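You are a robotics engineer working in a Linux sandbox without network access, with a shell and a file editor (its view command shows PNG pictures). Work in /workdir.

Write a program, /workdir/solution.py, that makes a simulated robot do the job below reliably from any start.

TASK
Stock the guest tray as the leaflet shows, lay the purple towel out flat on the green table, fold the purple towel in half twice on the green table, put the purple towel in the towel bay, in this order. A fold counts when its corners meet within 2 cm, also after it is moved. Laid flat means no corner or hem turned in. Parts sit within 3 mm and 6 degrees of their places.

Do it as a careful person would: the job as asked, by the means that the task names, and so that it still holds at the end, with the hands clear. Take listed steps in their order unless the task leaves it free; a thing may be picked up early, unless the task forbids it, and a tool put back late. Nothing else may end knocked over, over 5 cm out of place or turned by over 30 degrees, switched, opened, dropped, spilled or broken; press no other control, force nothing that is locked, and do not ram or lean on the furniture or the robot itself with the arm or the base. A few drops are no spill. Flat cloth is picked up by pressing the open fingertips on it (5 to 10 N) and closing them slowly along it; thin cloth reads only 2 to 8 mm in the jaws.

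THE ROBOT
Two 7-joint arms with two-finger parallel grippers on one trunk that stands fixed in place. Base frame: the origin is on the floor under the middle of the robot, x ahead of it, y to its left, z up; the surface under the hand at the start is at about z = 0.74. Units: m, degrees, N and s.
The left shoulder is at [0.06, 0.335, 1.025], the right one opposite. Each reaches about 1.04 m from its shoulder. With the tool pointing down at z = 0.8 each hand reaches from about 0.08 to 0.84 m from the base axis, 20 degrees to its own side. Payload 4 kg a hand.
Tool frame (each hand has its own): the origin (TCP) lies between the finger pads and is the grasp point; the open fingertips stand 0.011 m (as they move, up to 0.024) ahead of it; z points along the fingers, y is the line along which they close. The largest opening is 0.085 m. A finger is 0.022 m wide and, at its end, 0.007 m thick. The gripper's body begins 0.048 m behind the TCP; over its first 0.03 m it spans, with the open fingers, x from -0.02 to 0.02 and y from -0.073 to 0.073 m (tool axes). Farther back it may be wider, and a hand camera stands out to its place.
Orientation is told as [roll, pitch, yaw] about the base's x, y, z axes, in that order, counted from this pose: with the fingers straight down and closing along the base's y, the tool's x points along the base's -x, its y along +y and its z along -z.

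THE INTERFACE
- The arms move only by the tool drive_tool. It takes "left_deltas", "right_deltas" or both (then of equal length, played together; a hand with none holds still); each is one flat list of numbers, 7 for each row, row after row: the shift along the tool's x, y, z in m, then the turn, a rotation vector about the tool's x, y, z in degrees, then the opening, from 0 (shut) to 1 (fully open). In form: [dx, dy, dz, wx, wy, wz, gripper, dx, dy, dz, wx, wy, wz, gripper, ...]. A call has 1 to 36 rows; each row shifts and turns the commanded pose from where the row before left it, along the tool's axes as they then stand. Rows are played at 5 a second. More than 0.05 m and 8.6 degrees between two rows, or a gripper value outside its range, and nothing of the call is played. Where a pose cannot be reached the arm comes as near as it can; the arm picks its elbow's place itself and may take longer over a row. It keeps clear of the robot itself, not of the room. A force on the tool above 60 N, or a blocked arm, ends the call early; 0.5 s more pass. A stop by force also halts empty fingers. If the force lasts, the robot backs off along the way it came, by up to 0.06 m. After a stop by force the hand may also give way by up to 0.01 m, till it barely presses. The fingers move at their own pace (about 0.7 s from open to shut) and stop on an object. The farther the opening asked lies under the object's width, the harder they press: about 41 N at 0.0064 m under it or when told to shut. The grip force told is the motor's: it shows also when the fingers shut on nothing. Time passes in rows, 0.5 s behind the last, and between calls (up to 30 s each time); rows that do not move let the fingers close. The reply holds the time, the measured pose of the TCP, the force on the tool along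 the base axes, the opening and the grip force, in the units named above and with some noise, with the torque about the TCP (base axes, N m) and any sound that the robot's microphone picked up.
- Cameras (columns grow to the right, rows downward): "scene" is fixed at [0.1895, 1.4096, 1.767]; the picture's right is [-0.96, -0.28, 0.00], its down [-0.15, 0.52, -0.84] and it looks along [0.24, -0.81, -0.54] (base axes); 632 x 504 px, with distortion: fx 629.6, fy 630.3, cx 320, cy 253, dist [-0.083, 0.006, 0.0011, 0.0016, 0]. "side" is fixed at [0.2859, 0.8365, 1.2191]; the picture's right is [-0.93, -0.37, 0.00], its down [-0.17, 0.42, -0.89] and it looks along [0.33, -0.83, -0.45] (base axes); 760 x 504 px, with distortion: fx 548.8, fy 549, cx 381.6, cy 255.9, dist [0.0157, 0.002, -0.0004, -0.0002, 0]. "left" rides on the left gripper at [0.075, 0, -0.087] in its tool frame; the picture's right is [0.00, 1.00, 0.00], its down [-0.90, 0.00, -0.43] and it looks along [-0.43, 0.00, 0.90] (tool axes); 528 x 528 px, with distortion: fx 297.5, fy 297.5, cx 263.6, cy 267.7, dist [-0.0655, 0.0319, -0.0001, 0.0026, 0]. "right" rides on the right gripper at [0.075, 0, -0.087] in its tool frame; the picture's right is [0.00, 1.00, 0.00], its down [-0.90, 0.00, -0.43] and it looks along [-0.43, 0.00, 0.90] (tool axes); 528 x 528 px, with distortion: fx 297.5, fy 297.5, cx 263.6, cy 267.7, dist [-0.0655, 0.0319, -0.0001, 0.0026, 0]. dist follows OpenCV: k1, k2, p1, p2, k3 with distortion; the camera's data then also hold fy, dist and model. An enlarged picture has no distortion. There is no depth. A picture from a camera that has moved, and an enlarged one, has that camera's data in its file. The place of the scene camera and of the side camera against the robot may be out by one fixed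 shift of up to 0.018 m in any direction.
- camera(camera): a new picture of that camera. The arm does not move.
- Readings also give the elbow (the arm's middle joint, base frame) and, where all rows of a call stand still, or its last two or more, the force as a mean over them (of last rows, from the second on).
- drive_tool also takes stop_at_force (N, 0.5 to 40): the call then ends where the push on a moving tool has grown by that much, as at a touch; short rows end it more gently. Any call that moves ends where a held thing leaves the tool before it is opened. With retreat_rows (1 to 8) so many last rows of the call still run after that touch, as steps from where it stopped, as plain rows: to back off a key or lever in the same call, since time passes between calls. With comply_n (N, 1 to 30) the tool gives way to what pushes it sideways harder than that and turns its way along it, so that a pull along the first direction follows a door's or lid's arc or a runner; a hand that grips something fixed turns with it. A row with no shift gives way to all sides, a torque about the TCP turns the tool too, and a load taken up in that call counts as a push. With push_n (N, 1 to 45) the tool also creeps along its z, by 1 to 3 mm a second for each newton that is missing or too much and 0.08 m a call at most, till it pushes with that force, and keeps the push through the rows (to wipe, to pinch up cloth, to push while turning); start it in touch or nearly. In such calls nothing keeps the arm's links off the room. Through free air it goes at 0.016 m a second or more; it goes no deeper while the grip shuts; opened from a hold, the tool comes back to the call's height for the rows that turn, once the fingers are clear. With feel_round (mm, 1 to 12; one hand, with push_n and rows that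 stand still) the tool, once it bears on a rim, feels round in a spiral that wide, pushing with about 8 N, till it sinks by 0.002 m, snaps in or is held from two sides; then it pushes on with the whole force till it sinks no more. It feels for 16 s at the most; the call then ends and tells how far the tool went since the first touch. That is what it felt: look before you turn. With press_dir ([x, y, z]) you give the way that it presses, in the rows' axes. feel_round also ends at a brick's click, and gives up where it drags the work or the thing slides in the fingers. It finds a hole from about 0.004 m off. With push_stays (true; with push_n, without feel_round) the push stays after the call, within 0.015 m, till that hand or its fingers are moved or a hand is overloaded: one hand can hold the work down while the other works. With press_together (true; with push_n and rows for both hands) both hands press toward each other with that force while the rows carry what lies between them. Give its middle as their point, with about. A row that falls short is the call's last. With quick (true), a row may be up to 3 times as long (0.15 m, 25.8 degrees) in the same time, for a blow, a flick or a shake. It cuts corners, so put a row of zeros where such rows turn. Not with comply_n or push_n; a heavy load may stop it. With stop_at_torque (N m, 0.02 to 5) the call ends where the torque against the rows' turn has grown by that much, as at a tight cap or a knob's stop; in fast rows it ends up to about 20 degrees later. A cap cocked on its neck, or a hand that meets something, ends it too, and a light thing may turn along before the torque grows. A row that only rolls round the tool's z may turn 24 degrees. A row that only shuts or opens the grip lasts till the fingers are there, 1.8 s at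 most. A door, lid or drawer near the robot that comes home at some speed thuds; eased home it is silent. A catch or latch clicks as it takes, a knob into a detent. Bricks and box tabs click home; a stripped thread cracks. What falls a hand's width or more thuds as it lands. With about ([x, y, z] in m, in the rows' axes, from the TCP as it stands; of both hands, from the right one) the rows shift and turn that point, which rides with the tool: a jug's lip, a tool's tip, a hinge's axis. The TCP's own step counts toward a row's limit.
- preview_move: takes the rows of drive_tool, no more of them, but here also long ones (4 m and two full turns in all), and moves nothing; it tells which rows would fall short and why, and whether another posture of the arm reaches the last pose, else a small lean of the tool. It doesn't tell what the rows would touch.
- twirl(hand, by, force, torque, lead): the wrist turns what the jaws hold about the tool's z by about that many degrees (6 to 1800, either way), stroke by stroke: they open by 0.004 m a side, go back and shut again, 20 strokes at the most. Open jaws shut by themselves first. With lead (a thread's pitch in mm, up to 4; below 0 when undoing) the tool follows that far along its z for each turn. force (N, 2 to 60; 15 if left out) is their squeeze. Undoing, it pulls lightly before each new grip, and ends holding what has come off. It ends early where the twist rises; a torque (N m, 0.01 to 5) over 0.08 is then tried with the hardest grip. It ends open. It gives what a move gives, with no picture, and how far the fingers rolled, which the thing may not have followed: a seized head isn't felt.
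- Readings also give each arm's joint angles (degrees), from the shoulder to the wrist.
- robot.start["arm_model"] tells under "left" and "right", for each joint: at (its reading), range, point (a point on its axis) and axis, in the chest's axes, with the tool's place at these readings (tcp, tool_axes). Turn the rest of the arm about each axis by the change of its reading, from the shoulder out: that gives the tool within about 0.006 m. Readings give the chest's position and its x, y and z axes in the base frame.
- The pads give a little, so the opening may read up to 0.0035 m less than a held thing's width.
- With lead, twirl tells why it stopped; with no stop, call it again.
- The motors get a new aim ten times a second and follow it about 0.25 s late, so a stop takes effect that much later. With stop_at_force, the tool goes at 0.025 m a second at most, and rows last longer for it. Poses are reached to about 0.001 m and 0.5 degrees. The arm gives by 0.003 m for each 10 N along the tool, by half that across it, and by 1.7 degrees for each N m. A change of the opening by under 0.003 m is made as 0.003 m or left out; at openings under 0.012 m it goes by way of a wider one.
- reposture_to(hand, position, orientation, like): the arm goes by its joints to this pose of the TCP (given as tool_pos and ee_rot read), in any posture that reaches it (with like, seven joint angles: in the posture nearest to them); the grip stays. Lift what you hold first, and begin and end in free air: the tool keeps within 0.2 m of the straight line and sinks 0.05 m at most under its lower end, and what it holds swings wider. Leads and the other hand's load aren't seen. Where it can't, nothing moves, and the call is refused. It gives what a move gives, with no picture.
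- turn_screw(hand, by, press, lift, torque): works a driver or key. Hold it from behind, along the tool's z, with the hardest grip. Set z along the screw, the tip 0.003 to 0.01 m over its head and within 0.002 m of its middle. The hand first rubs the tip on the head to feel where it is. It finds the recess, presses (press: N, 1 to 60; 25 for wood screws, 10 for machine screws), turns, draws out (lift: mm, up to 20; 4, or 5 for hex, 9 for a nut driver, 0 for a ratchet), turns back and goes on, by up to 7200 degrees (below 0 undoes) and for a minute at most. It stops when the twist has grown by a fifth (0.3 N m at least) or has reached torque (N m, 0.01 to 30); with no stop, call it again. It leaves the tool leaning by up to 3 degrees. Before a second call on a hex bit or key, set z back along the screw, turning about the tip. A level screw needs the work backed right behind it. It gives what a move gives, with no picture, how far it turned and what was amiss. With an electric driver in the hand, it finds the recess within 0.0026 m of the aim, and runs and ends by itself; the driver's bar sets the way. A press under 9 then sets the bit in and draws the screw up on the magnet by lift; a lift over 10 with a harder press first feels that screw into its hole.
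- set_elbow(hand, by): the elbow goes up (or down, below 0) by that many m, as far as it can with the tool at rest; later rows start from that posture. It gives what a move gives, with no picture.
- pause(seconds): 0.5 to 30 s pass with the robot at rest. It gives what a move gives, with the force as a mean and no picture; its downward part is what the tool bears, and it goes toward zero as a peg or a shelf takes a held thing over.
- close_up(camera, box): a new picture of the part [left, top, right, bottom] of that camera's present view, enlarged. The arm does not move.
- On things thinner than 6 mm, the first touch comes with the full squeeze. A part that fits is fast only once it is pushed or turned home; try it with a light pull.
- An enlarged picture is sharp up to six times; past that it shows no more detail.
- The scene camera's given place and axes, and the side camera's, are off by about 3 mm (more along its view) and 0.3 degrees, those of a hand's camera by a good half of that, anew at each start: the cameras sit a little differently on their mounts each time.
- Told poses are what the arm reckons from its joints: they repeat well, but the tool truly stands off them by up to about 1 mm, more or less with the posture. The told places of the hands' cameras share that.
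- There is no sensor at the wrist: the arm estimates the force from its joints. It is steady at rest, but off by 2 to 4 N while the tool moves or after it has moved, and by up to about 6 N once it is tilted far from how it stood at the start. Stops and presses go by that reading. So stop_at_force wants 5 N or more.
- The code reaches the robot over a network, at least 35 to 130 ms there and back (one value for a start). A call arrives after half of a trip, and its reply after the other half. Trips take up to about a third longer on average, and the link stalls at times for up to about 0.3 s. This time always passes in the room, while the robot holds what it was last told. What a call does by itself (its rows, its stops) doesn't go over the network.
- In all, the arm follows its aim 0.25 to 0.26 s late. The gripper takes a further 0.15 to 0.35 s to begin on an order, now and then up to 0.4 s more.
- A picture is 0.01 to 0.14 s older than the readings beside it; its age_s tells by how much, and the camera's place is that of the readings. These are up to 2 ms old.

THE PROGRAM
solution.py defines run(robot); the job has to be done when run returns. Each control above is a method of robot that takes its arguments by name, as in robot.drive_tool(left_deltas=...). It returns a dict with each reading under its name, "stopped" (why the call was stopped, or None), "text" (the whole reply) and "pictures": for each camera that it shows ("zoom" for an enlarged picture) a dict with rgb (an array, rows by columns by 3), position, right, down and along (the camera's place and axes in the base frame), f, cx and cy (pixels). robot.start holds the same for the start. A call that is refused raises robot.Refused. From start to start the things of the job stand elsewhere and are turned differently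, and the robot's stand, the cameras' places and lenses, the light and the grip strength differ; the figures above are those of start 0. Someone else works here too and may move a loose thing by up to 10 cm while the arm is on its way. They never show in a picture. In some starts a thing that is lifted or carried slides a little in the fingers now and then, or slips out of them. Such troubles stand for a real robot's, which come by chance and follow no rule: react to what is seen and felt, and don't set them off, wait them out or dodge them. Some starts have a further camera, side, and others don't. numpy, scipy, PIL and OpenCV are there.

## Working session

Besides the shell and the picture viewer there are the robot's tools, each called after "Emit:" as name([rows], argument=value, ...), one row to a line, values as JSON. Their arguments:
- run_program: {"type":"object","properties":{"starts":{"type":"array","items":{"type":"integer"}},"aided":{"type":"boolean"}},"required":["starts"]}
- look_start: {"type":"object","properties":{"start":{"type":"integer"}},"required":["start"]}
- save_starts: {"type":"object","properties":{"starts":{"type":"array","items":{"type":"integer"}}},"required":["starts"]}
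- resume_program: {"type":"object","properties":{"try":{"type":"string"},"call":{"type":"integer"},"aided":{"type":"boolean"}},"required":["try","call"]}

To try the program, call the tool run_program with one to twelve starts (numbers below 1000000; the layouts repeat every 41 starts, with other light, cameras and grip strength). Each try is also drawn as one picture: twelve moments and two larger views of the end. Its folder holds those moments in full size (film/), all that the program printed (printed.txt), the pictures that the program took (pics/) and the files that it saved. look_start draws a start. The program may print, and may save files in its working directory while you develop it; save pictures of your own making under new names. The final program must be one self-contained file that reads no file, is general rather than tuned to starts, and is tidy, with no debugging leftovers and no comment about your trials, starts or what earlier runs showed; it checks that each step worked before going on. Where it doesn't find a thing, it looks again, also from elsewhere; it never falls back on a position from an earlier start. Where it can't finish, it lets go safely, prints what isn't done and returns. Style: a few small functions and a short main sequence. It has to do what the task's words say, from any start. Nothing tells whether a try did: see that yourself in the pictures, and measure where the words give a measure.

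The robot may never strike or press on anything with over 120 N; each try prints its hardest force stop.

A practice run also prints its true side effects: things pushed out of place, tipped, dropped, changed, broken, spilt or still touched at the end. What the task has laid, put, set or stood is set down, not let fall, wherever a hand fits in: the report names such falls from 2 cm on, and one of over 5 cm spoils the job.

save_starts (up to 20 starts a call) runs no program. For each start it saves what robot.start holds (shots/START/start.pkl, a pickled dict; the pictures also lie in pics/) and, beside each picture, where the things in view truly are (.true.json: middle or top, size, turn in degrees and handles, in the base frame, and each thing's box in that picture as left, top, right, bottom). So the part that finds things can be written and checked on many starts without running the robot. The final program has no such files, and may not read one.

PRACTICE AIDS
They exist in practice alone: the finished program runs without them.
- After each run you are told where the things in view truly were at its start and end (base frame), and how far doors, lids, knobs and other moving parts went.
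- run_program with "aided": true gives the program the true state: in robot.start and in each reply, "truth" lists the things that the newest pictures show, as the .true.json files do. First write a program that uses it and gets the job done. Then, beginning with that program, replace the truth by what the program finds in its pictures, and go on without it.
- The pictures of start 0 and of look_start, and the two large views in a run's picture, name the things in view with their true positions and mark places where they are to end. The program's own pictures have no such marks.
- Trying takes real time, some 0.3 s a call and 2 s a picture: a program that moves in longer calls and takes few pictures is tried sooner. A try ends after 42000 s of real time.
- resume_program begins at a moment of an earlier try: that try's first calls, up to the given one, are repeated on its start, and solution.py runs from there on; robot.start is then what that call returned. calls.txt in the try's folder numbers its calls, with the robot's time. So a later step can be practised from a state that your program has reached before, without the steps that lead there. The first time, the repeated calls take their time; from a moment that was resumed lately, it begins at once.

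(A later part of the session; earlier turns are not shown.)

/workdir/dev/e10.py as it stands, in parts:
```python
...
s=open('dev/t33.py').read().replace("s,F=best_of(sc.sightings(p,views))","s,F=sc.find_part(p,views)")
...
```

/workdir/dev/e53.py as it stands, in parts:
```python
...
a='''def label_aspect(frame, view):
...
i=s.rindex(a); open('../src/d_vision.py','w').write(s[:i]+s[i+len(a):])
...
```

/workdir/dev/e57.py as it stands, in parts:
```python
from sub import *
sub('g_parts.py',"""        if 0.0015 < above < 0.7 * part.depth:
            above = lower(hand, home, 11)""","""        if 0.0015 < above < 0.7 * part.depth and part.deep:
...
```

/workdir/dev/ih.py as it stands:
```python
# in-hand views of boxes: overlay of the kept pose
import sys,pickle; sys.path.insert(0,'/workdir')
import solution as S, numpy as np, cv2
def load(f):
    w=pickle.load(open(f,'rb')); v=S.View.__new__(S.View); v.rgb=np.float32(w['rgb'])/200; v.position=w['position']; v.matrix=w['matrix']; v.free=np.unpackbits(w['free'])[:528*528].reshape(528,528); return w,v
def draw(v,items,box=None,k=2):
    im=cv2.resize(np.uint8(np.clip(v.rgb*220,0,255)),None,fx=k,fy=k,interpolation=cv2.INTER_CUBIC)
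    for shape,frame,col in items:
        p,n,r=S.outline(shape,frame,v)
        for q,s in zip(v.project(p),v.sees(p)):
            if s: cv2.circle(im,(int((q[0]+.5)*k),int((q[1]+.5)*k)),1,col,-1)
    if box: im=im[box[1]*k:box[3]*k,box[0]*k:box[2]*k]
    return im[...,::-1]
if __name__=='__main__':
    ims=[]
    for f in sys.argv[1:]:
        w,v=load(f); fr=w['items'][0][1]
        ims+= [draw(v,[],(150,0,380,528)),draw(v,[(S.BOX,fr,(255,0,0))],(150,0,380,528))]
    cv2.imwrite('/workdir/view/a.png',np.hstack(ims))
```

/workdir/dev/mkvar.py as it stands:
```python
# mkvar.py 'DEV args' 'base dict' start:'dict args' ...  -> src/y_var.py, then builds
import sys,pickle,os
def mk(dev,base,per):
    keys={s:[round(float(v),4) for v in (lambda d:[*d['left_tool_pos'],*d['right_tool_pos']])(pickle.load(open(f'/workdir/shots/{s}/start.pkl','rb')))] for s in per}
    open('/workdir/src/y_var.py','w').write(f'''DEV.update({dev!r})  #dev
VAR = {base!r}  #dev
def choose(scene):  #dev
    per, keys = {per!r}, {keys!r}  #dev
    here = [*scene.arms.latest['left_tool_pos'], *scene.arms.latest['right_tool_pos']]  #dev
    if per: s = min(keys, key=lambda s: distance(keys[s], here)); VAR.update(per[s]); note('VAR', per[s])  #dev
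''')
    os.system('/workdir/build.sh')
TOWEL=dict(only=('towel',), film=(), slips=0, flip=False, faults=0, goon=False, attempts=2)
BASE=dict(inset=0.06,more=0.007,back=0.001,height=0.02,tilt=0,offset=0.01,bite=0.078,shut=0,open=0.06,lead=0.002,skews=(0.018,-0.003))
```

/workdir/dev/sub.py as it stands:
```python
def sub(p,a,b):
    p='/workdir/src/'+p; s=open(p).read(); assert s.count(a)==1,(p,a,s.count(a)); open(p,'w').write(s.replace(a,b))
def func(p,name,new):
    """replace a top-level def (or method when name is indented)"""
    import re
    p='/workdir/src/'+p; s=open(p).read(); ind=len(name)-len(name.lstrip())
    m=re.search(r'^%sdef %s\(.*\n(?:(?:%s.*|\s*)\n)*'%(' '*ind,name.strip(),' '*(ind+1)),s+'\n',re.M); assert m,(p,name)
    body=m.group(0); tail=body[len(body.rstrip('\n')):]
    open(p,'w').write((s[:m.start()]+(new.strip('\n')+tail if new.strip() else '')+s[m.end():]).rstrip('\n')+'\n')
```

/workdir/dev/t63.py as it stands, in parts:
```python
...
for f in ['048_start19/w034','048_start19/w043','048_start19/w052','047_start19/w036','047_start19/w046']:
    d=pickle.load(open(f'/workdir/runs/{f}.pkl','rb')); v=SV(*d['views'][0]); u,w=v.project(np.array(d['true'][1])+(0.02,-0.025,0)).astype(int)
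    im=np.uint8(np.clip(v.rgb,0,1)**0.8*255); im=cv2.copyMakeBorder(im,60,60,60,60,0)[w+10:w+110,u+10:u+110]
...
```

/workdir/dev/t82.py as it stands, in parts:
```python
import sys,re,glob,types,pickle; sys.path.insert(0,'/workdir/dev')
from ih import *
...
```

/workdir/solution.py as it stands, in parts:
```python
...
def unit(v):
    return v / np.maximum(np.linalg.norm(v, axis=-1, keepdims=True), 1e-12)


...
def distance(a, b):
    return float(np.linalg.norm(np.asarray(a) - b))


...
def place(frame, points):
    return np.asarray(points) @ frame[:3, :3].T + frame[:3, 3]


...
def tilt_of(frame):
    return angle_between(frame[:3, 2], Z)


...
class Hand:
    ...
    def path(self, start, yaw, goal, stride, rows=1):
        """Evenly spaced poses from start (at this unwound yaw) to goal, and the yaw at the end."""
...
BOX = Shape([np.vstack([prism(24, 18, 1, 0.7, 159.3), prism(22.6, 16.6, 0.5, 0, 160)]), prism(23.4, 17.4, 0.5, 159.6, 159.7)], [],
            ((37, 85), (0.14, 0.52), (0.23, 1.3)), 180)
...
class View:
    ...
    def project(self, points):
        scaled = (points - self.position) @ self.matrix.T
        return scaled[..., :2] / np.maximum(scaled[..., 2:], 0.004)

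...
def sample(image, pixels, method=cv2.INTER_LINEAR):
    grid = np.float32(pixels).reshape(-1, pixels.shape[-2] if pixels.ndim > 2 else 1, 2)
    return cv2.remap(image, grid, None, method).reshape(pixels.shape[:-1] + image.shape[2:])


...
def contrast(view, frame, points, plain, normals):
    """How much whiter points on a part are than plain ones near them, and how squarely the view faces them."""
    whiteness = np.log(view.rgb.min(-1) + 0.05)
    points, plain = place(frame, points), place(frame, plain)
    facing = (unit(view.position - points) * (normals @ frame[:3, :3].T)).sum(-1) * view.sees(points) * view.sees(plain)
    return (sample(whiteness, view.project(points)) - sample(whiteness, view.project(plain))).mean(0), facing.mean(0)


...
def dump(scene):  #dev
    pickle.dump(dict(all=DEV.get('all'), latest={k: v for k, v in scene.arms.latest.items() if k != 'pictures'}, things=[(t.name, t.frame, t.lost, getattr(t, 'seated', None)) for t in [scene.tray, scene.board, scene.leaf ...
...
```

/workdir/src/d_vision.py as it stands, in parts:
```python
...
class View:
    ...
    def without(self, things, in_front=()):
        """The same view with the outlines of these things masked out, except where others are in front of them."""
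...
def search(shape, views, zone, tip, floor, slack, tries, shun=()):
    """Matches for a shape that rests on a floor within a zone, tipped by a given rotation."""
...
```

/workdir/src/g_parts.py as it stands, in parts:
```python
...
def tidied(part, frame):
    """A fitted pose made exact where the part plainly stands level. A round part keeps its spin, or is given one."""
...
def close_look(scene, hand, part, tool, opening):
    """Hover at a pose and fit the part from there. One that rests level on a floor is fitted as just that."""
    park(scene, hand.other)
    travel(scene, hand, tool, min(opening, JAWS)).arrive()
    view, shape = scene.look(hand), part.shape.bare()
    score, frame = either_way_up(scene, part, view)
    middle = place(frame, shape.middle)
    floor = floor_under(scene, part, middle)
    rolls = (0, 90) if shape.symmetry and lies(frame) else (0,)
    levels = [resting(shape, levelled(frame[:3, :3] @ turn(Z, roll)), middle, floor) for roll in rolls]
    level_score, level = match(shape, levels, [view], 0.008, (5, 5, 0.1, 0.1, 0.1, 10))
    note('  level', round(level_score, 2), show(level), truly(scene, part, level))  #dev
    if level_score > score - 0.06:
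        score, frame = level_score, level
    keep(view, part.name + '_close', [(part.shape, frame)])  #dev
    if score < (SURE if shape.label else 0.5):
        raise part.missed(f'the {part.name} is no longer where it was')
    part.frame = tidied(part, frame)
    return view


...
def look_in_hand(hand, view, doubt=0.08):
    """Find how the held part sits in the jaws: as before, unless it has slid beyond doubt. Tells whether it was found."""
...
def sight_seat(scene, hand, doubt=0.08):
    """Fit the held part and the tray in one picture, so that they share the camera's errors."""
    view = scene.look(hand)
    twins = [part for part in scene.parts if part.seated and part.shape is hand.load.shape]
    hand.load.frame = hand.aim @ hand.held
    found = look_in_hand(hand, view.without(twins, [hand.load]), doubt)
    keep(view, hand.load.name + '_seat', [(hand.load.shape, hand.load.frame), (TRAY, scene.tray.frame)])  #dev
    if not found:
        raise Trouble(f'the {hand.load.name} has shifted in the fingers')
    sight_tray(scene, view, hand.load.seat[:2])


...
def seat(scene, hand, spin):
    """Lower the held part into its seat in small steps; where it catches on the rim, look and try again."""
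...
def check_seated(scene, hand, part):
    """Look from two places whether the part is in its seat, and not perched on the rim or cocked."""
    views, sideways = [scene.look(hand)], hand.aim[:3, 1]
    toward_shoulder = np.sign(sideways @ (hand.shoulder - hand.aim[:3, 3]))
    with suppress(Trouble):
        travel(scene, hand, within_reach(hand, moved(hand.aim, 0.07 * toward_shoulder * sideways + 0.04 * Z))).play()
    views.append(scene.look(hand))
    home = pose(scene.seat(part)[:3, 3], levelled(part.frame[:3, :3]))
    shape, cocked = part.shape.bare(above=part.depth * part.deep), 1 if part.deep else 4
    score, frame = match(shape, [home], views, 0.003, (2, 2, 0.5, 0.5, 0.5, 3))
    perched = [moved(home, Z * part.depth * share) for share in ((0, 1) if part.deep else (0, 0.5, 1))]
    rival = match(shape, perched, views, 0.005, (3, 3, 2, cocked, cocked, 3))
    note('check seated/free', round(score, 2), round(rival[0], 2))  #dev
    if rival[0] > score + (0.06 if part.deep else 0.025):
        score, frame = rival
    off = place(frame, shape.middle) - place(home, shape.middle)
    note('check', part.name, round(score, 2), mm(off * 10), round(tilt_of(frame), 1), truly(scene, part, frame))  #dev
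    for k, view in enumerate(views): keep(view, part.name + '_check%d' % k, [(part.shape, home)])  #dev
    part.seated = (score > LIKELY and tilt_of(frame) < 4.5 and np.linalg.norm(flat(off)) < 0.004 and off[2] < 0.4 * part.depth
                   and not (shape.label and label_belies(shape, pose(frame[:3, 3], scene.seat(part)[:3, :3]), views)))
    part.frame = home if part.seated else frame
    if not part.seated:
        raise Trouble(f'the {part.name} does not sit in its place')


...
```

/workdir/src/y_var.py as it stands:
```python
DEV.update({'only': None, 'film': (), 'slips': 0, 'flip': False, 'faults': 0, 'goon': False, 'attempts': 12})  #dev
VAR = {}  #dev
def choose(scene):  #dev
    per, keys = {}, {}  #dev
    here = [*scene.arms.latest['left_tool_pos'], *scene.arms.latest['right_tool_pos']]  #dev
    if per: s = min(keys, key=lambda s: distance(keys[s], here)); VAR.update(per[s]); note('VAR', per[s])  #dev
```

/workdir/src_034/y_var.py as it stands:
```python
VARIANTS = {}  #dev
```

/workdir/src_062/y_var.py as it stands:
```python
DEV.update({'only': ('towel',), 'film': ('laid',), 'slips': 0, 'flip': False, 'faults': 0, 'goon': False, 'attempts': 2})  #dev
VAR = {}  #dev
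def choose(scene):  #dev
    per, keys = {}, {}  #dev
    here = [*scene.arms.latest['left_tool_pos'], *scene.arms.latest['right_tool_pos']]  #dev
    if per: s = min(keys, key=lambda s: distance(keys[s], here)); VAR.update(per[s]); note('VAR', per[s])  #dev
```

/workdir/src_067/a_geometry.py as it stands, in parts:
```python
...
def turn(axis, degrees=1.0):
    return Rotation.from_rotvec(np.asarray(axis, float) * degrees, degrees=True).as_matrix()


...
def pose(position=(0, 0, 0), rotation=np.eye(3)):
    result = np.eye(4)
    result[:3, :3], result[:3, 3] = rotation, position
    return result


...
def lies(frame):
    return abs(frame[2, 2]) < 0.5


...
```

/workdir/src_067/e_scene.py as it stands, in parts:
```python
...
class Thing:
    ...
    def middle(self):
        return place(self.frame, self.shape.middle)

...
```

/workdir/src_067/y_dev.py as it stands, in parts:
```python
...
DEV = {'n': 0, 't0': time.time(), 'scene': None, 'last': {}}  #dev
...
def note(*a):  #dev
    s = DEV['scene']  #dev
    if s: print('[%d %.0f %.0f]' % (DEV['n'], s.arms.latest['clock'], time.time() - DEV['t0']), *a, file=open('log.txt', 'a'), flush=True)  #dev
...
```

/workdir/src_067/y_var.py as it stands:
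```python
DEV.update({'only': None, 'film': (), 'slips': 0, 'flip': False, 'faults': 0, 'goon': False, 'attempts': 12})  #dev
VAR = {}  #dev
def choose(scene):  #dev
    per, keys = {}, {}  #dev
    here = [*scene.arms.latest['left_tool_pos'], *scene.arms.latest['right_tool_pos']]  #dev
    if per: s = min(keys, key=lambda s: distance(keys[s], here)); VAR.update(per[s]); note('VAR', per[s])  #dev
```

```bash
cd /workdir && grep -H "check toothbrush" runs/0[3-7]*_start*/log.txt | grep -E "tilt 1[0-9][0-9]" | cut -c1-170; n=$(grep -n "does not sit" runs/067_start425/log.txt | tail -1 | cut -d: -f1); sed -n "$((n-3)),$((n+52))p" runs/067_start425/log.txt | grep -v -E "update (soap|sham|body|board|tray)" | cut -c1-200; grep -n by_print src/*.py
```

```text
runs/042_start21/log.txt:[229 459 1962] check toothbrush box 0.87 [-8, 9, -3] 0.5 TRUE err [-1.1 -1.2 -0.3] yaw 140.0 tilt 180 z 0.825
runs/067_start425/log.txt:[204 428 676] check toothbrush box 0.82 [-2, -8, 5] 0.1 TRUE err [0.4 0.4 0.5] yaw 39.0 tilt 180 z 0.825
[131 263 459] TRUTH moved toothbrush box [0.769, -0.378, 0.769] 39.0 103
[135 265 462] check seated/free 0.26 0.27
[135 265 462] check toothbrush box 0.26 [-3, -16, 0] 0.2 TRUE err [46.3 36.3  0. ] yaw -141.0 tilt 0 z 0.825
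[135 265 462] Trouble: Trouble('the toothbrush box does not sit in its place')
[147 280 510] update toothbrush box 0.65 [ 716.  -438.7  757.1] yaw -51.2 tilt 91.5
[147 280 514] relay toothbrush box right 7.11 [528. 164. 752.] yaw 61.1 tilt 90.0 grip [21.9 -0.  99.8] yaw -0.0 tilt 105.0
[150 315 537] close toothbrush box [[0.86, 0.86]] [ 823.8 -342.9  746.7] yaw 119.9 tilt 84.1
[150 315 537]   level 0.79 [ 813.7 -344.9  749. ] yaw 133.7 tilt 90.0 TRUE err [-13.1 -22.2 -20. ] yaw 39.0 tilt 103 z 0.769
[150 315 538] Trouble: Trouble('the toothbrush box lies otherwise than it seemed')
[164 334 557] update toothbrush box 0.84 [ 832.8 -329.3  751. ] yaw 121.5 tilt 87.3
[164 334 560] relay toothbrush box right 5.81 [532. 164. 752.] yaw 61.1 tilt 90.0 grip [21.9 -0.  99.8] yaw -0.0 tilt 105.0
[167 343 567] close toothbrush box [[0.9, 0.9]] [ 825.7 -341.3  740.6] yaw 84.9 tilt 79.3
[167 343 567]   level 0.71 [ 814.7 -346.6  749. ] yaw 131.1 tilt 90.0 TRUE err [-14.6 -21.2 -20. ] yaw 39.0 tilt 103 z 0.769
[170 349 572] grip toothbrush box 0.018 0.0175 19.0 [-0.5 -0.3 -0.7] r[ 0.2 -0.1  0.4] [0.3, 59.6, 9.4, 59.7, -4.6, 50.8, 47.6]
[172 356 582] in hand toothbrush box 0.43 [ 0.8 -1.4  0.2] r[-0.1 -0.   0.1] | slid 0.76 [ 13.1  -0.5 -19.4] r[ 0.2 11.3 -0.8]
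[172 356 582]    exp TRUE err [ -0.1  -8.7 -17.7] yaw 109.0 tilt 92 z 0.791 fit [ -1.7  -7.9 -17.7 slid [  0.4   0.4 -11.2
[172 356 582] SLID
[174 361 591] set down -8.2 [1.7, -0.4, 1.4]
[175 362 593] relay toothbrush box left 3.96 [532.  84. 740.] yaw 90.0 tilt 0.0 grip [ 19.8  -0.  117.9] yaw -0.0 tilt 120.0
[178 374 604] close toothbrush box [[0.93, 0.93]] [532.9 163.5 760.2] yaw -159.6 tilt 91.1
[178 374 604]   level 0.85 [532.3 158.1 752. ] yaw -28.6 tilt 90.0 TRUE err [-1.4 -4.9 -7. ] yaw -90.0 tilt 90 z 0.759
[181 379 614] grip toothbrush box 0.018 0.0175 22.1 [ 0.8  0.3 -0.9] r[-0.2  0.  -0.3] [63.6, 69.4, 48.3, 62.0, -17.8, 76.9, -118.6]
[183 385 623] in hand toothbrush box 0.87 [ 0.9 -0.6 -0.6] r[ 0.1  0.  -0.1] | slid 0.92 [ 1.7 -1.1  8.3] r[ 0.3 -3.2 -0.4]
[183 385 623]    exp TRUE err [-0.4 -0.4  0.6] yaw 90.0 tilt 179 z 0.84 fit [-0.9  0.6  0.1] y slid [-0.9 -2.2 -5.2] y
[185 388 627] set down -0.0 [2.2, 1.8, 0.3]
[186 390 628] seat toothbrush box 1.5 grip [  0.    0.  149.4] yaw -0.0 tilt 180.0
[189 401 639] close toothbrush box [[0.9, 0.9]] [532.1  83.8 742.3] yaw 89.5 tilt 0.1
[189 401 639]   level 0.89 [532.2  83.  740. ] yaw 89.7 tilt 0.0 TRUE err [0.3 0.  0. ] yaw 90.0 tilt 180 z 0.82
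[192 407 644] grip toothbrush box 0.018 0.0175 20.1 [-0.4  0.1 -0.4] r[-0.   0.1  0. ] [37.9, 51.2, -7.6, 55.9, 6.2, 73.2, 45.2]
[194 414 654] in hand toothbrush box 0.55 [-0.4 -0.2 -0. ] r[ 0.1  0.2 -0. ] | slid 0.62 [ 1.4  0.1 12.3] r[-0.   1.2  0. ]
[194 414 654]    exp TRUE err [-0.4  0.4  0.2] yaw 39.0 tilt 180 z 0.865 fit [-1.   0.   0.2] y slid [ -0.5   0.2 -12.1
[194 414 654] tray 0.9 [ 743.8 -578.7  739.9] yaw 38.6 tilt 0.1 moved [3, -11]
[196 416 656] in hand toothbrush box 0.55 [ 0.7 -0.2 -0. ] r[0.  0.2 0. ] | slid 0.61 [-2.5 -0.2 12.1] r[ 0.  -1.3 -0. ]
[196 416 656]    exp TRUE err [-0.5 -1.1  0. ] yaw 38.0 tilt 180 z 0.854 fit [-0.3 -0.7  0. ] y slid [ -1.2  -1.4 -12.1
[196 416 656] tray 0.9 [ 744.2 -578.7  740.1] yaw 38.7 tilt 0.0 moved [5, 1]
[196 416 656]    corners 2
[198 419 661]    felt -0.4 [1.2, -0.6, 0.2]
[199 424 670] lowered toothbrush box 0.4 [-1.2  1.  -0.4] r[-0.1 -0.1  0. ] [0.2, -0.6, 1.1] [-7.6, 56.1, 1.8, 43.9, -1.1, 80.1, 47.4]
[204 428 676] check seated/free 0.82 0.82
[204 428 676] check toothbrush box 0.82 [-2, -8, 5] 0.1 TRUE err [0.4 0.4 0.5] yaw 39.0 tilt 180 z 0.825
[204 428 677] relay soap dish left 1.82 [532.  84. 740.] yaw 150.0 tilt 0.0 grip [-4.9  0.  29.3] yaw 180.0 tilt 165.0
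[207 437 685] close soap dish [[1.24, 0.88], [0.85, 0.88]] [408.1 177.9 744.6] yaw 158.3 tilt 7.5
[207 437 685]   level 0.77 [404.6 178.  740. ] yaw 157.2 tilt 0.0 TRUE err [-2.4  1.  -5. ] yaw 158.0 tilt 7 z 0.754
[210 442 690] grip soap dish 0.05 0.05 16.5 [0.5 0.1 0.2] r[-0.1 -0.   0.4] [31.1, 39.3, 8.4, 110.4, -4.9, 39.0, 1.4]
src/d_vision.py:277:def by_print(frame, views):
src/e_scene.py:222:            thing.frame = by_print(frame, views) if thing.shape is BOX and lies(frame) else frame
```

```bash
cd /workdir && sed -n 60,233p src/e_scene.py
```

```text
    """(odds, rotations, height of the floor) for the ways in which a part may stand, lie or lean, likeliest first."""
    ways = [(1, [np.eye(3)]), (0.9, shape.sides), (0.75, [turn(X, 180)])]
    ways += [(0.75, [turn(axis, tilt) for axis in ((Y, X) if shape.symmetry else (Y,))]) for tilt in (35, 60, 120)]
    floors = [(1, 0.005), (0.95, 0.025), (0.85, 0.015)]
    return sorted([(odds * less, tips, floor) for odds, tips in ways for less, floor in floors], key=by_score, reverse=True)


LOOKOUTS = [((0.41, 0.14), (0.41, -0.2)), ((0.61, 0.28), (0.63, -0.36)), ((0.45, 0.38), (0.48, -0.52))]
PARKING = {'left': (0.45, 0.38), 'right': (0.48, -0.52)}
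TOUR_SHIFTS = [(0, 0), (0, -0.03), (0.02, -0.08), (-0.03, 0.07)]
LEVEL = (20, 20, 1, 0.2, 0.2, 5)
LOOSE = (10, 10, 4, 8, 8, 15)


class Scene:
    """What the hand cameras have shown of the table and the things on it."""

    def __init__(self, arms):
        self.arms = arms
        self.tray, self.board, self.leaflet = Thing('tray', TRAY), Thing('board', BOARD), Thing('leaflet', LEAFLET)
        self.parts = parts_in_order()
        self.holders = []
        self.mounts, self.balances = {}, {}
        self.table = self.bare = self.towel = np.zeros(GRID.shape[:2], bool)
        self.tours, self.hem = 0, None

    def shoot(self, hand):
        picture = self.arms.call('camera', camera=hand.name)['pictures'][hand.name]
        hand.resume()
        return picture, hand.aim, min(hand.reading('width'), JAWS)

    def look(self, hand):
        return View(*self.shoot(hand), self.mounts[hand], self.balances[hand])

    def lookout(self, hand, spot, height=1.1):
        """A pose from which the hand's camera looks out over the table."""
        point = np.array([*spot, height])
        return tool_pose(point, heading(point - hand.shoulder) + 30 * hand.side)

    def tour(self):
        """Pictures from all lookouts, taken from somewhat other places on each tour."""
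        shift = TOUR_SHIFTS[self.tours % len(TOUR_SHIFTS)]
        self.tours += 1
        shots = {hand: [] for hand in self.arms.hands}
        for spots in LOOKOUTS:
            for hand, spot in sorted(zip(self.arms.hands, spots), key=lambda pair: pair[0].side * pair[0].aim[1, 3]):
                travel(self, hand, self.lookout(hand, np.add(spot, shift)), JAWS).play()
            for hand in self.arms.hands:
                shots[hand].append(self.shoot(hand))
        return shots

    def settle_in(self):
        """Take a known posture, calibrate both cameras and find everything."""
        for hand, spot in zip(self.arms.hands, LOOKOUTS[0]):
            hand.reposture(self.lookout(hand, spot))
        shots = self.tour()
        for hand, taken in shots.items():
            self.mounts[hand] = camera_mount(taken)
            table = np.median([View(*shot, self.mounts[hand]).table_colour() for shot in taken], axis=0)
            self.balances[hand] = np.array([0.6, 0.75, 0.66]) / table
        self.survey(shots)
        self.holders = [Thing('holder', HOLDER, part.frame) for part in self.parts if part.shape is BOX and not part.lost]

    def survey(self, shots):
        """Find everything in the pictures of a tour."""
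        views = [View(*shot, self.mounts[hand], self.balances[hand]) for hand in shots for shot in shots[hand]]
        self.map_table(views)
        for thing in (self.tray, self.board):
            self.update(thing, views)
        if self.leaflet.lost:
            self.find_leaflet(views)
        for part in sorted(self.parts, key=lambda part: part.lost):
            if part.seated:
                part.frame = pose(self.seat(part)[:3, 3], part.frame[:3, :3])
            else:
                self.update(part, views)

    def seat(self, part):
        return self.tray.frame @ pose(np.array(part.seat) / 1000)

    @property
    def bay(self):
        return self.tray.frame @ pose(np.array([*BAY, 5]) / 1000)

    def map_table(self, views):
        """Renew, where these views show it, the maps of the table top, its bare parts and the towel."""
        seen = np.any([view.sees(GRID) for view in views], axis=0)
        green = overhead(views, [view.coloured(TABLE_COLOUR) for view in views], GRID) > 0.3
        purple = overhead(views, [view.coloured(TOWEL_COLOUR) for view in views], GRID + 0.01 * Z) > 0.4
        if not self.table.any():
            self.table = cv2.fillConvexPoly(np.uint8(self.table), cv2.convexHull(cv2.findNonZero(np.uint8(largest(green)))), 1) > 0
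        self.bare = np.where(seen, green, self.bare) & self.table
        self.towel = largest(np.where(seen, purple, self.towel) & self.table)

    def find_leaflet(self, views):
        """Its foot is the longest edge of a large white patch that faces the robot."""
        white = overhead(views, [view.coloured(LEAFLET.colour) for view in views], GRID) > 0.5
        patch = largest(ndimage.binary_closing(white & self.table & (GRID[..., 0] > 0.55), iterations=2))
        if patch.sum() * CELL ** 2 > 0.01:
            corners = polygon(patch)
            sides = [(a, b) for a, b in zip(corners, np.roll(corners, -1, axis=0)) if abs(heading(b - a) + 90) < 40]
            for a, b in sorted(sides, key=lambda side: distance(*side))[-1:]:
                guess = pose((a + b) / 2, turn(Z, heading(b - a))) @ pose(Y * LEAFLET.size[1] / 2)
                self.leaflet.frame, self.leaflet.lost = match(LEAFLET, [guess], views, 0.04, LEVEL)[1], False

    def others(self, part):
        """The parts that this one must not be taken for."""
        return [other for other in self.parts if other is not part and not other.lost and {other.shape, part.shape} != {DISH, SOAP}]

    def sightings(self, thing, views):
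        """Matches for the tray or the board: first where it was, then farther off."""
        shape = thing.shape
        if thing.frame is None:
            yield max(search(shape, views, self.table, np.eye(3), TABLE, LEVEL, 3), key=by_score, default=(0, None))
        else:
            views = [view.without(part for part in self.parts if part.seated) for view in views]
            yield match(shape, [thing.frame], views, 0.01, LEVEL)
            yield match(shape, rocked(shape, thing.frame, np.outer(range(-45, 46, 5), Z)), views, 0.13, LEVEL)

    def whereabouts(self, part):
        """For each cell of the table, how readily the part is believed to be there (0 to 1)."""
        odds = ndimage.binary_dilation(self.table, iterations=3) & ~self.leaflet.covers(GRID)
        odds = odds & (np.minimum(*(away_from(hand.shoulder) for hand in self.arms.hands)) < 0.88)
        if part.fell_at is not None:
            odds = odds * (0.75 + 0.25 / (1 + (away_from(part.fell_at) / 0.22) ** 4))
        for spot in part.missed_at:
            odds = odds * np.where(away_from(spot) < 0.03, 0.88, 1)
        return np.float32(odds)

    def find_part(self, part, views):
        """The best match for a part. Its score favours the place where the part was, and the likelier attitudes."""
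        shape, others, zone = part.shape, self.others(part), self.whereabouts(part)
        shun = [other.middle for other in others]

        def weighed(score, frame):
            return frame is not None and score * on_grid(zone, place(frame, shape.middle)[None])[0], frame

        best = 0, None
        if not part.lost:
            score, frame = match(shape.lit(part.frame), [part.frame], views, 0.012, LOOSE, shun)
            best = score * (1.25 if score > 0.55 else 1), frame
        if shape is LID and part.fell_at is not None:
            score, frame = match(shape, [self.seat(part) @ pose(Z * rise) for rise in (0, 0.005)], views, 0.015, LOOSE)
            best = max(best, weighed(0.9 * score * (score > 0.62), frame), key=by_score)
        views = [view.without(others) for view in views]
        for odds, tips, floor in attitudes(shape):
            if best[0] < min(SURE, 0.82 * odds):
                found = zip(*(search(shape, views, zone ** 4, tip, TABLE + floor, LOOSE, 8, shun) for tip in tips))
                score, frame = best_of(max((weighed(*each) for each in rivals), key=by_score) for rivals in found)
                best = max(best, (odds * score, frame), key=by_score)
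        return best

    def update(self, thing, views):
        """Find a thing in these views. One that is out of their sight stays as it was known."""
        if thing.frame is not None and not thing.lost:
            points = place(thing.frame, thing.shape.points)
            if max(view.sees(points).mean() for view in views) < 0.7:
                return
        score, frame = self.find_part(thing, views) if isinstance(thing, Part) else best_of(self.sightings(thing, views))
        note('update', thing.name, round(score, 2), frame is not None and show(frame))  #dev
        thing.lost = score < LIKELY
        if not thing.lost:
            thing.frame = by_print(frame, views) if thing.shape is BOX and lies(frame) else frame


def largest(mask):
    labels, count = ndimage.label(ndimage.binary_opening(mask))
    return labels == 1 + np.argmax(np.bincount(labels.ravel(), minlength=2)[1:])


def polygon(mask, tolerance=0.008):
    """The corners of the convex outline of a patch of the table's grid, counterclockwise."""
    hull = cv2.convexHull(np.float32(GRID[mask][:, :2]))
    return np.insert(np.float64(cv2.approxPolyDP(hull, tolerance, True)[:, 0]), 2, TABLE, axis=1)
```

```bash
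cd /workdir/dev && cat > t83.py <<'E'
import sys,re,glob; sys.path.insert(0,'/workdir/dev')
from ih import *
from solution import *
fs=['067_start425/v204_toothbrushbox_check0','067_start425/v204_toothbrushbox_check1']+[f[14:-4] for f in sorted(glob.glob('/workdir/runs/070_start5[01]*/v*toothbrushbox_check[01].pkl'))[:14]]
ims=[]
for f in fs:
    w,v=load(f'/workdir/runs/{f}.pkl'); fr=w['items'][0][1]; side=np.sign((v.position-fr[:3,3])@fr[:3,1])
    pts=np.array([[(x,0.009*side,z) for x in np.arange(-0.016,0.016,0.0004)] for z in np.arange(0.165,-0.002,-0.0004)])
    im=sample(v.rgb*(0.6+0.4*v.free[...,None]),v.project(place(fr,pts))); im=np.uint8(np.clip(im*300,0,255))[...,::-1].copy()
    cv2.putText(im,'%.2f'%(unit(v.position-place(fr,0.12*Z))@fr[:3,1]*side),(2,410),0,0.5,(0,255,255),1); ims.append(im)
cv2.imwrite('/workdir/view/a.png',np.hstack(ims))
E
python3 t83.py
```

```text
(no output)
```

View /workdir/view/a.png

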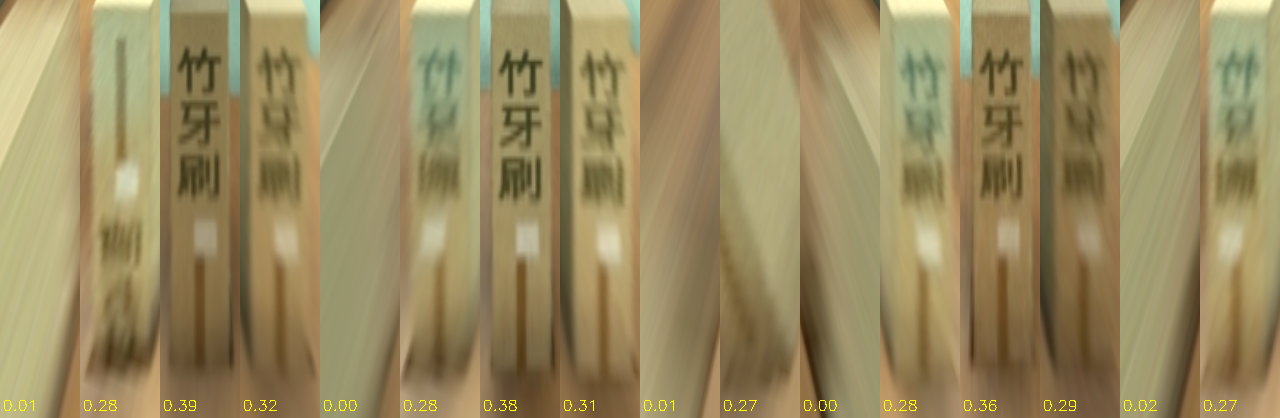

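```bash
cd /workdir/dev && cat > t84.py <<'E'
import sys,re,glob,pickle; sys.path.insert(0,'/workdir/dev')
from ih import *
from solution import *
normals=np.array([Y,-Y])
M={'old':[(x,0,z) for x in (-0.006,-0.004,0.004,0.006) for z in np.arange(0.105,0.14,0.002)],
   'mid':[(x,0,z) for x in (-0.002,0,0.002) for z in np.arange(0.084,0.096,0.002)]}
M['both']=M['old']+M['mid']*3
def stat(frame,views,marks):
    marks=np.array(marks)[:,None]+0.009*normals
    seen=[contrast(v,frame,marks,marks*(1,1,-1)+0.16*Z,normals) for v in views]
    w=sum(np.maximum(f-0.1,0).sum() for i,f in seen)
    return sum(i@np.maximum(f-0.1,0) for i,f in seen),w
R=[]
for f in sorted(glob.glob('/workdir/runs/0[3-7]*_start*/v*toothbrushbox_c*.pkl')):
    if 'check1' in f: continue
    try:
        w,v=load(f); vs=[v]+([load(f.replace('check0','check1'))[1]] if 'check0' in f else [])
    except Exception as e: continue
    fr=w['items'][0][1]; ts=[t for t in w['truth'] or [] if 'toothbrush' in t['name'] and 'tilt' in t]
    t=min(ts,key=lambda t:distance(t['centre'],place(fr,BOX.middle)),default=None)
    R.append((f[14:-4],t and t['tilt'],t and round(distance(t['centre'],place(fr,BOX.middle))*1000),round(tilt_of(fr)),{k:stat(fr,vs,m) for k,m in M.items()}))
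pickle.dump(R,open('/tmp/t84.pkl','wb'))
for kind in ('check','close'):
    N=[r for r in R if kind in r[0] and r[1] is not None and r[1]<10 and r[2]<6]
    print(kind,len(N),'weights',np.round(np.percentile([r[4]['old'][1] for r in N],[0,5,25,50,75,100]),2))
    for k in M: print('  ',k,'sum',np.round(np.percentile([r[4][k][0] for r in N],[0,5,50,75,95,99,100]),3),'mean where w>.08',np.round(np.percentile([r[4][k][0]/r[4][k][1] for r in N if r[4][k][1]>0.08],[0,5,50,95,99,100]),2))
for r in R:
    if (r[1] is not None and r[1]>=10) or r[3]>10: print(r[0].replace('toothbrushbox_','').replace('_start','_'),r[1:4],'w %.2f'%r[4]['old'][1],*['%s %.3f'%(k,s[0]) for k,s in r[4].items()])
E
python3 t84.py
```

```text
check 139 weights [0.   0.12 0.15 0.16 0.44 0.93]
   old sum [-0.214 -0.13  -0.002  0.025  0.057  0.125  0.154] mean where w>.08 [-0.24 -0.17 -0.02  0.29  0.34  0.36]
   mid sum [-0.615 -0.553 -0.071 -0.06  -0.031  0.     0.   ] mean where w>.08 [-0.82 -0.74 -0.54 -0.4  -0.3  -0.26]
   both sum [-0.383 -0.328 -0.041 -0.021  0.     0.005  0.011] mean where w>.08 [-0.45 -0.4  -0.24 -0.01  0.03  0.07]
close 320 weights [0.   0.   0.   0.   0.   0.83]
   old sum [-0.295 -0.161  0.     0.     0.     0.     0.   ] mean where w>.08 [-0.52 -0.41 -0.26 -0.19 -0.15 -0.12]
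   mid sum [-0.526 -0.232  0.     0.     0.     0.     0.   ] mean where w>.08 [-0.75 -0.67 -0.49 -0.37 -0.35 -0.34]
   both sum [-0.399 -0.201  0.     0.     0.     0.     0.   ] mean where w>.08 [-0.57 -0.49 -0.37 -0.28 -0.26 -0.26]
042_19/v170_close (92, 1, 92) w 0.27 old -0.075 mid -0.116 both -0.096
042_21/v168_close (90, 0, 90) w 0.34 old -0.142 mid -0.295 both -0.203
042_21/v180_close (90, 0, 90) w 0.83 old -0.377 mid -0.530 both -0.446
042_21/v202_close (91, 1, 89) w 0.22 old 0.058 mid 0.112 both 0.086
042_21/v204_close (91, 1, 89) w 0.51 old 0.142 mid 0.258 both 0.198
042_21/v215_close (180, 0, 0) w 0.47 old 0.078 mid 0.214 both 0.143
042_21/v229_check0 (180, 2, 0) w 0.86 old 0.505 mid 0.454 both 0.484
042_25/v193_close (109, 2, 110) w 0.00 old 0.000 mid 0.000 both 0.000
053_7/v058_close (90, 30, 90) w 0.59 old 0.295 mid 0.305 both 0.299
053_7/v088_close (90, 1, 92) w 0.90 old 0.008 mid -0.593 both -0.252
053_7/v153_close (90, 1, 90) w 0.00 old 0.000 mid 0.000 both 0.000
053_7/v155_close (90, 1, 90) w 0.00 old 0.000 mid 0.000 both 0.000
053_7/v167_close (90, 1, 90) w 0.00 old 0.000 mid 0.000 both 0.000
053_8/v075_close (90, 1, 90) w 0.00 old 0.000 mid 0.000 both 0.000
053_8/v086_close (88, 3, 90) w 0.00 old 0.000 mid 0.000 both 0.000
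067_425/v150_close (103, 23, 84) w 0.00 old 0.000 mid 0.000 both 0.000
067_425/v167_close (103, 19, 79) w 0.00 old 0.000 mid 0.000 both 0.000
067_425/v178_close (90, 1, 91) w 0.00 old 0.000 mid 0.000 both 0.000
067_425/v189_close (180, 0, 0) w 0.00 old 0.000 mid 0.000 both 0.000
067_425/v204_check0 (180, 1, 0) w 0.15 old 0.099 mid 0.081 both 0.092
070_505/v136_check0 (18, 27, 0) w 0.14 old 0.072 mid 0.006 both 0.041
070_505/v151_close (18, 8, 18) w 0.00 old 0.000 mid 0.000 both 0.000
070_505/v153_close (18, 12, 26) w 0.00 old 0.000 mid 0.000 both 0.000
070_505/v182_close (18, 8, 24) w 0.00 old 0.000 mid 0.000 both 0.000
070_505/v184_close (18, 7, 23) w 0.00 old 0.000 mid 0.000 both 0.000
```

```bash
cd /workdir/dev && python3 - <<'E'
from sub import *
import re
old=open('/workdir/src_067/d_vision.py').read()
m=re.search(r'    def without\(.*?return view\n',old,re.S); func('d_vision.py','    without',m.group(0))
sub('g_parts.py','''    twins = [part for part in scene.parts if part.seated and part.shape is hand.load.shape]
    hand.load.frame = hand.aim @ hand.held
    found = look_in_hand(hand, view.without(twins, [hand.load]), doubt)
''','''    found = look_in_hand(hand, view, doubt)
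''')
func('d_vision.py','by_print','''
def by_print(shape, frame, views):
    """The pose, turned end for end if it is a toothbrush box's and the white bristles in its print lie above its middle."""
    if shape is not BOX:
        return frame
    if DEV.get('blind'): return frame  #dev
    normals = np.array([Y, -Y])
    above = np.array([(x, 0, z) for x in (-0.002, 0, 0.002) for z in np.arange(0.084, 0.096, 0.002)])[:, None] + 0.009 * normals
    seen = [contrast(view, frame, above, above * (1, 1, -1) + 0.16 * Z, normals) for view in views]
    whiter = sum((whiteness - 0.12) @ np.maximum(facing - 0.1, 0) for whiteness, facing in seen)
    note('print', round(whiter, 3))  #dev
    return frame @ pose(0.16 * Z, turn(Y, 180)) if whiter > 0.005 else frame
''')
sub('e_scene.py','thing.frame = by_print(frame, views) if thing.shape is BOX and lies(frame) else frame','thing.frame = by_print(thing.shape, frame, views) if lies(frame) else frame')
sub('g_parts.py','''    part.frame = tidied(part, frame)
    return view''','''    part.frame = by_print(part.shape, tidied(part, frame), [view])
    return view''')
sub('g_parts.py','''        score, frame = rival
    off = place(frame, shape.middle) - place(home, shape.middle)
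''','''        score, frame = rival
    off = place(frame, shape.middle) - place(home, shape.middle)
    DEV['blind'] = False  #dev
    frame = by_print(part.shape, frame, views)
    if part.shape is BOX and VAR.get('upend') == part.seat[0] and not DEV.get('upended'): frame = frame @ pose(0.16 * Z, turn(Y, 180)); DEV['upended'] = DEV['blind'] = True; note('INJECT upend')  #dev
''')
E
cd ..; sed -n 1,108p src/a_geometry.py | grep -A12 -E "def (lies|levelled|tilt_of)"; ls shots | tr '\n' ' '
```

```text
def tilt_of(frame):
    return angle_between(frame[:3, 2], Z)


def lies(frame):
    return abs(frame[2, 2]) < 0.5


def levelled(rotation):
    """The nearest rotation that has one of its axes upright."""
    axis = rotation[:, abs(rotation[2]).argmax()]
    return turn(swing(axis, Z * np.sign(axis[2]))) @ rotation


def tool_pose(position, yaw, lean=(0, 0, 0)):
    return pose(position, turn(lean) @ turn(Z, yaw) @ DOWN)


def yaw_and_lean(tool):
    lean = swing(-Z, tool[:3, 2])
    return heading(turn(lean).T @ tool[:3, :3] @ -X), lean
0 1 10 11 12 13 14 15 16 17 18 19 2 20 21 22 23 24 25 26 27 28 29 3 30 31 32 33 34 35 36 37 38 39 4 40 41 42 43 44 45 46 47 48 49 5 50 51 6 7 8 9 
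```

```bash
cd /workdir/dev && python3 - <<'E'
from mkvar import *
mk(dict(TOWEL, only=('cup','lid','tooth'), attempts=12), {}, {36:{},30:{},12:{'upend':72},9:{},13:{'upend':72},5:{'upend':12},21:{'upend':12}})
E
cd /workdir && python3 -c "import solution"
```

```text
2164 solution.py
```

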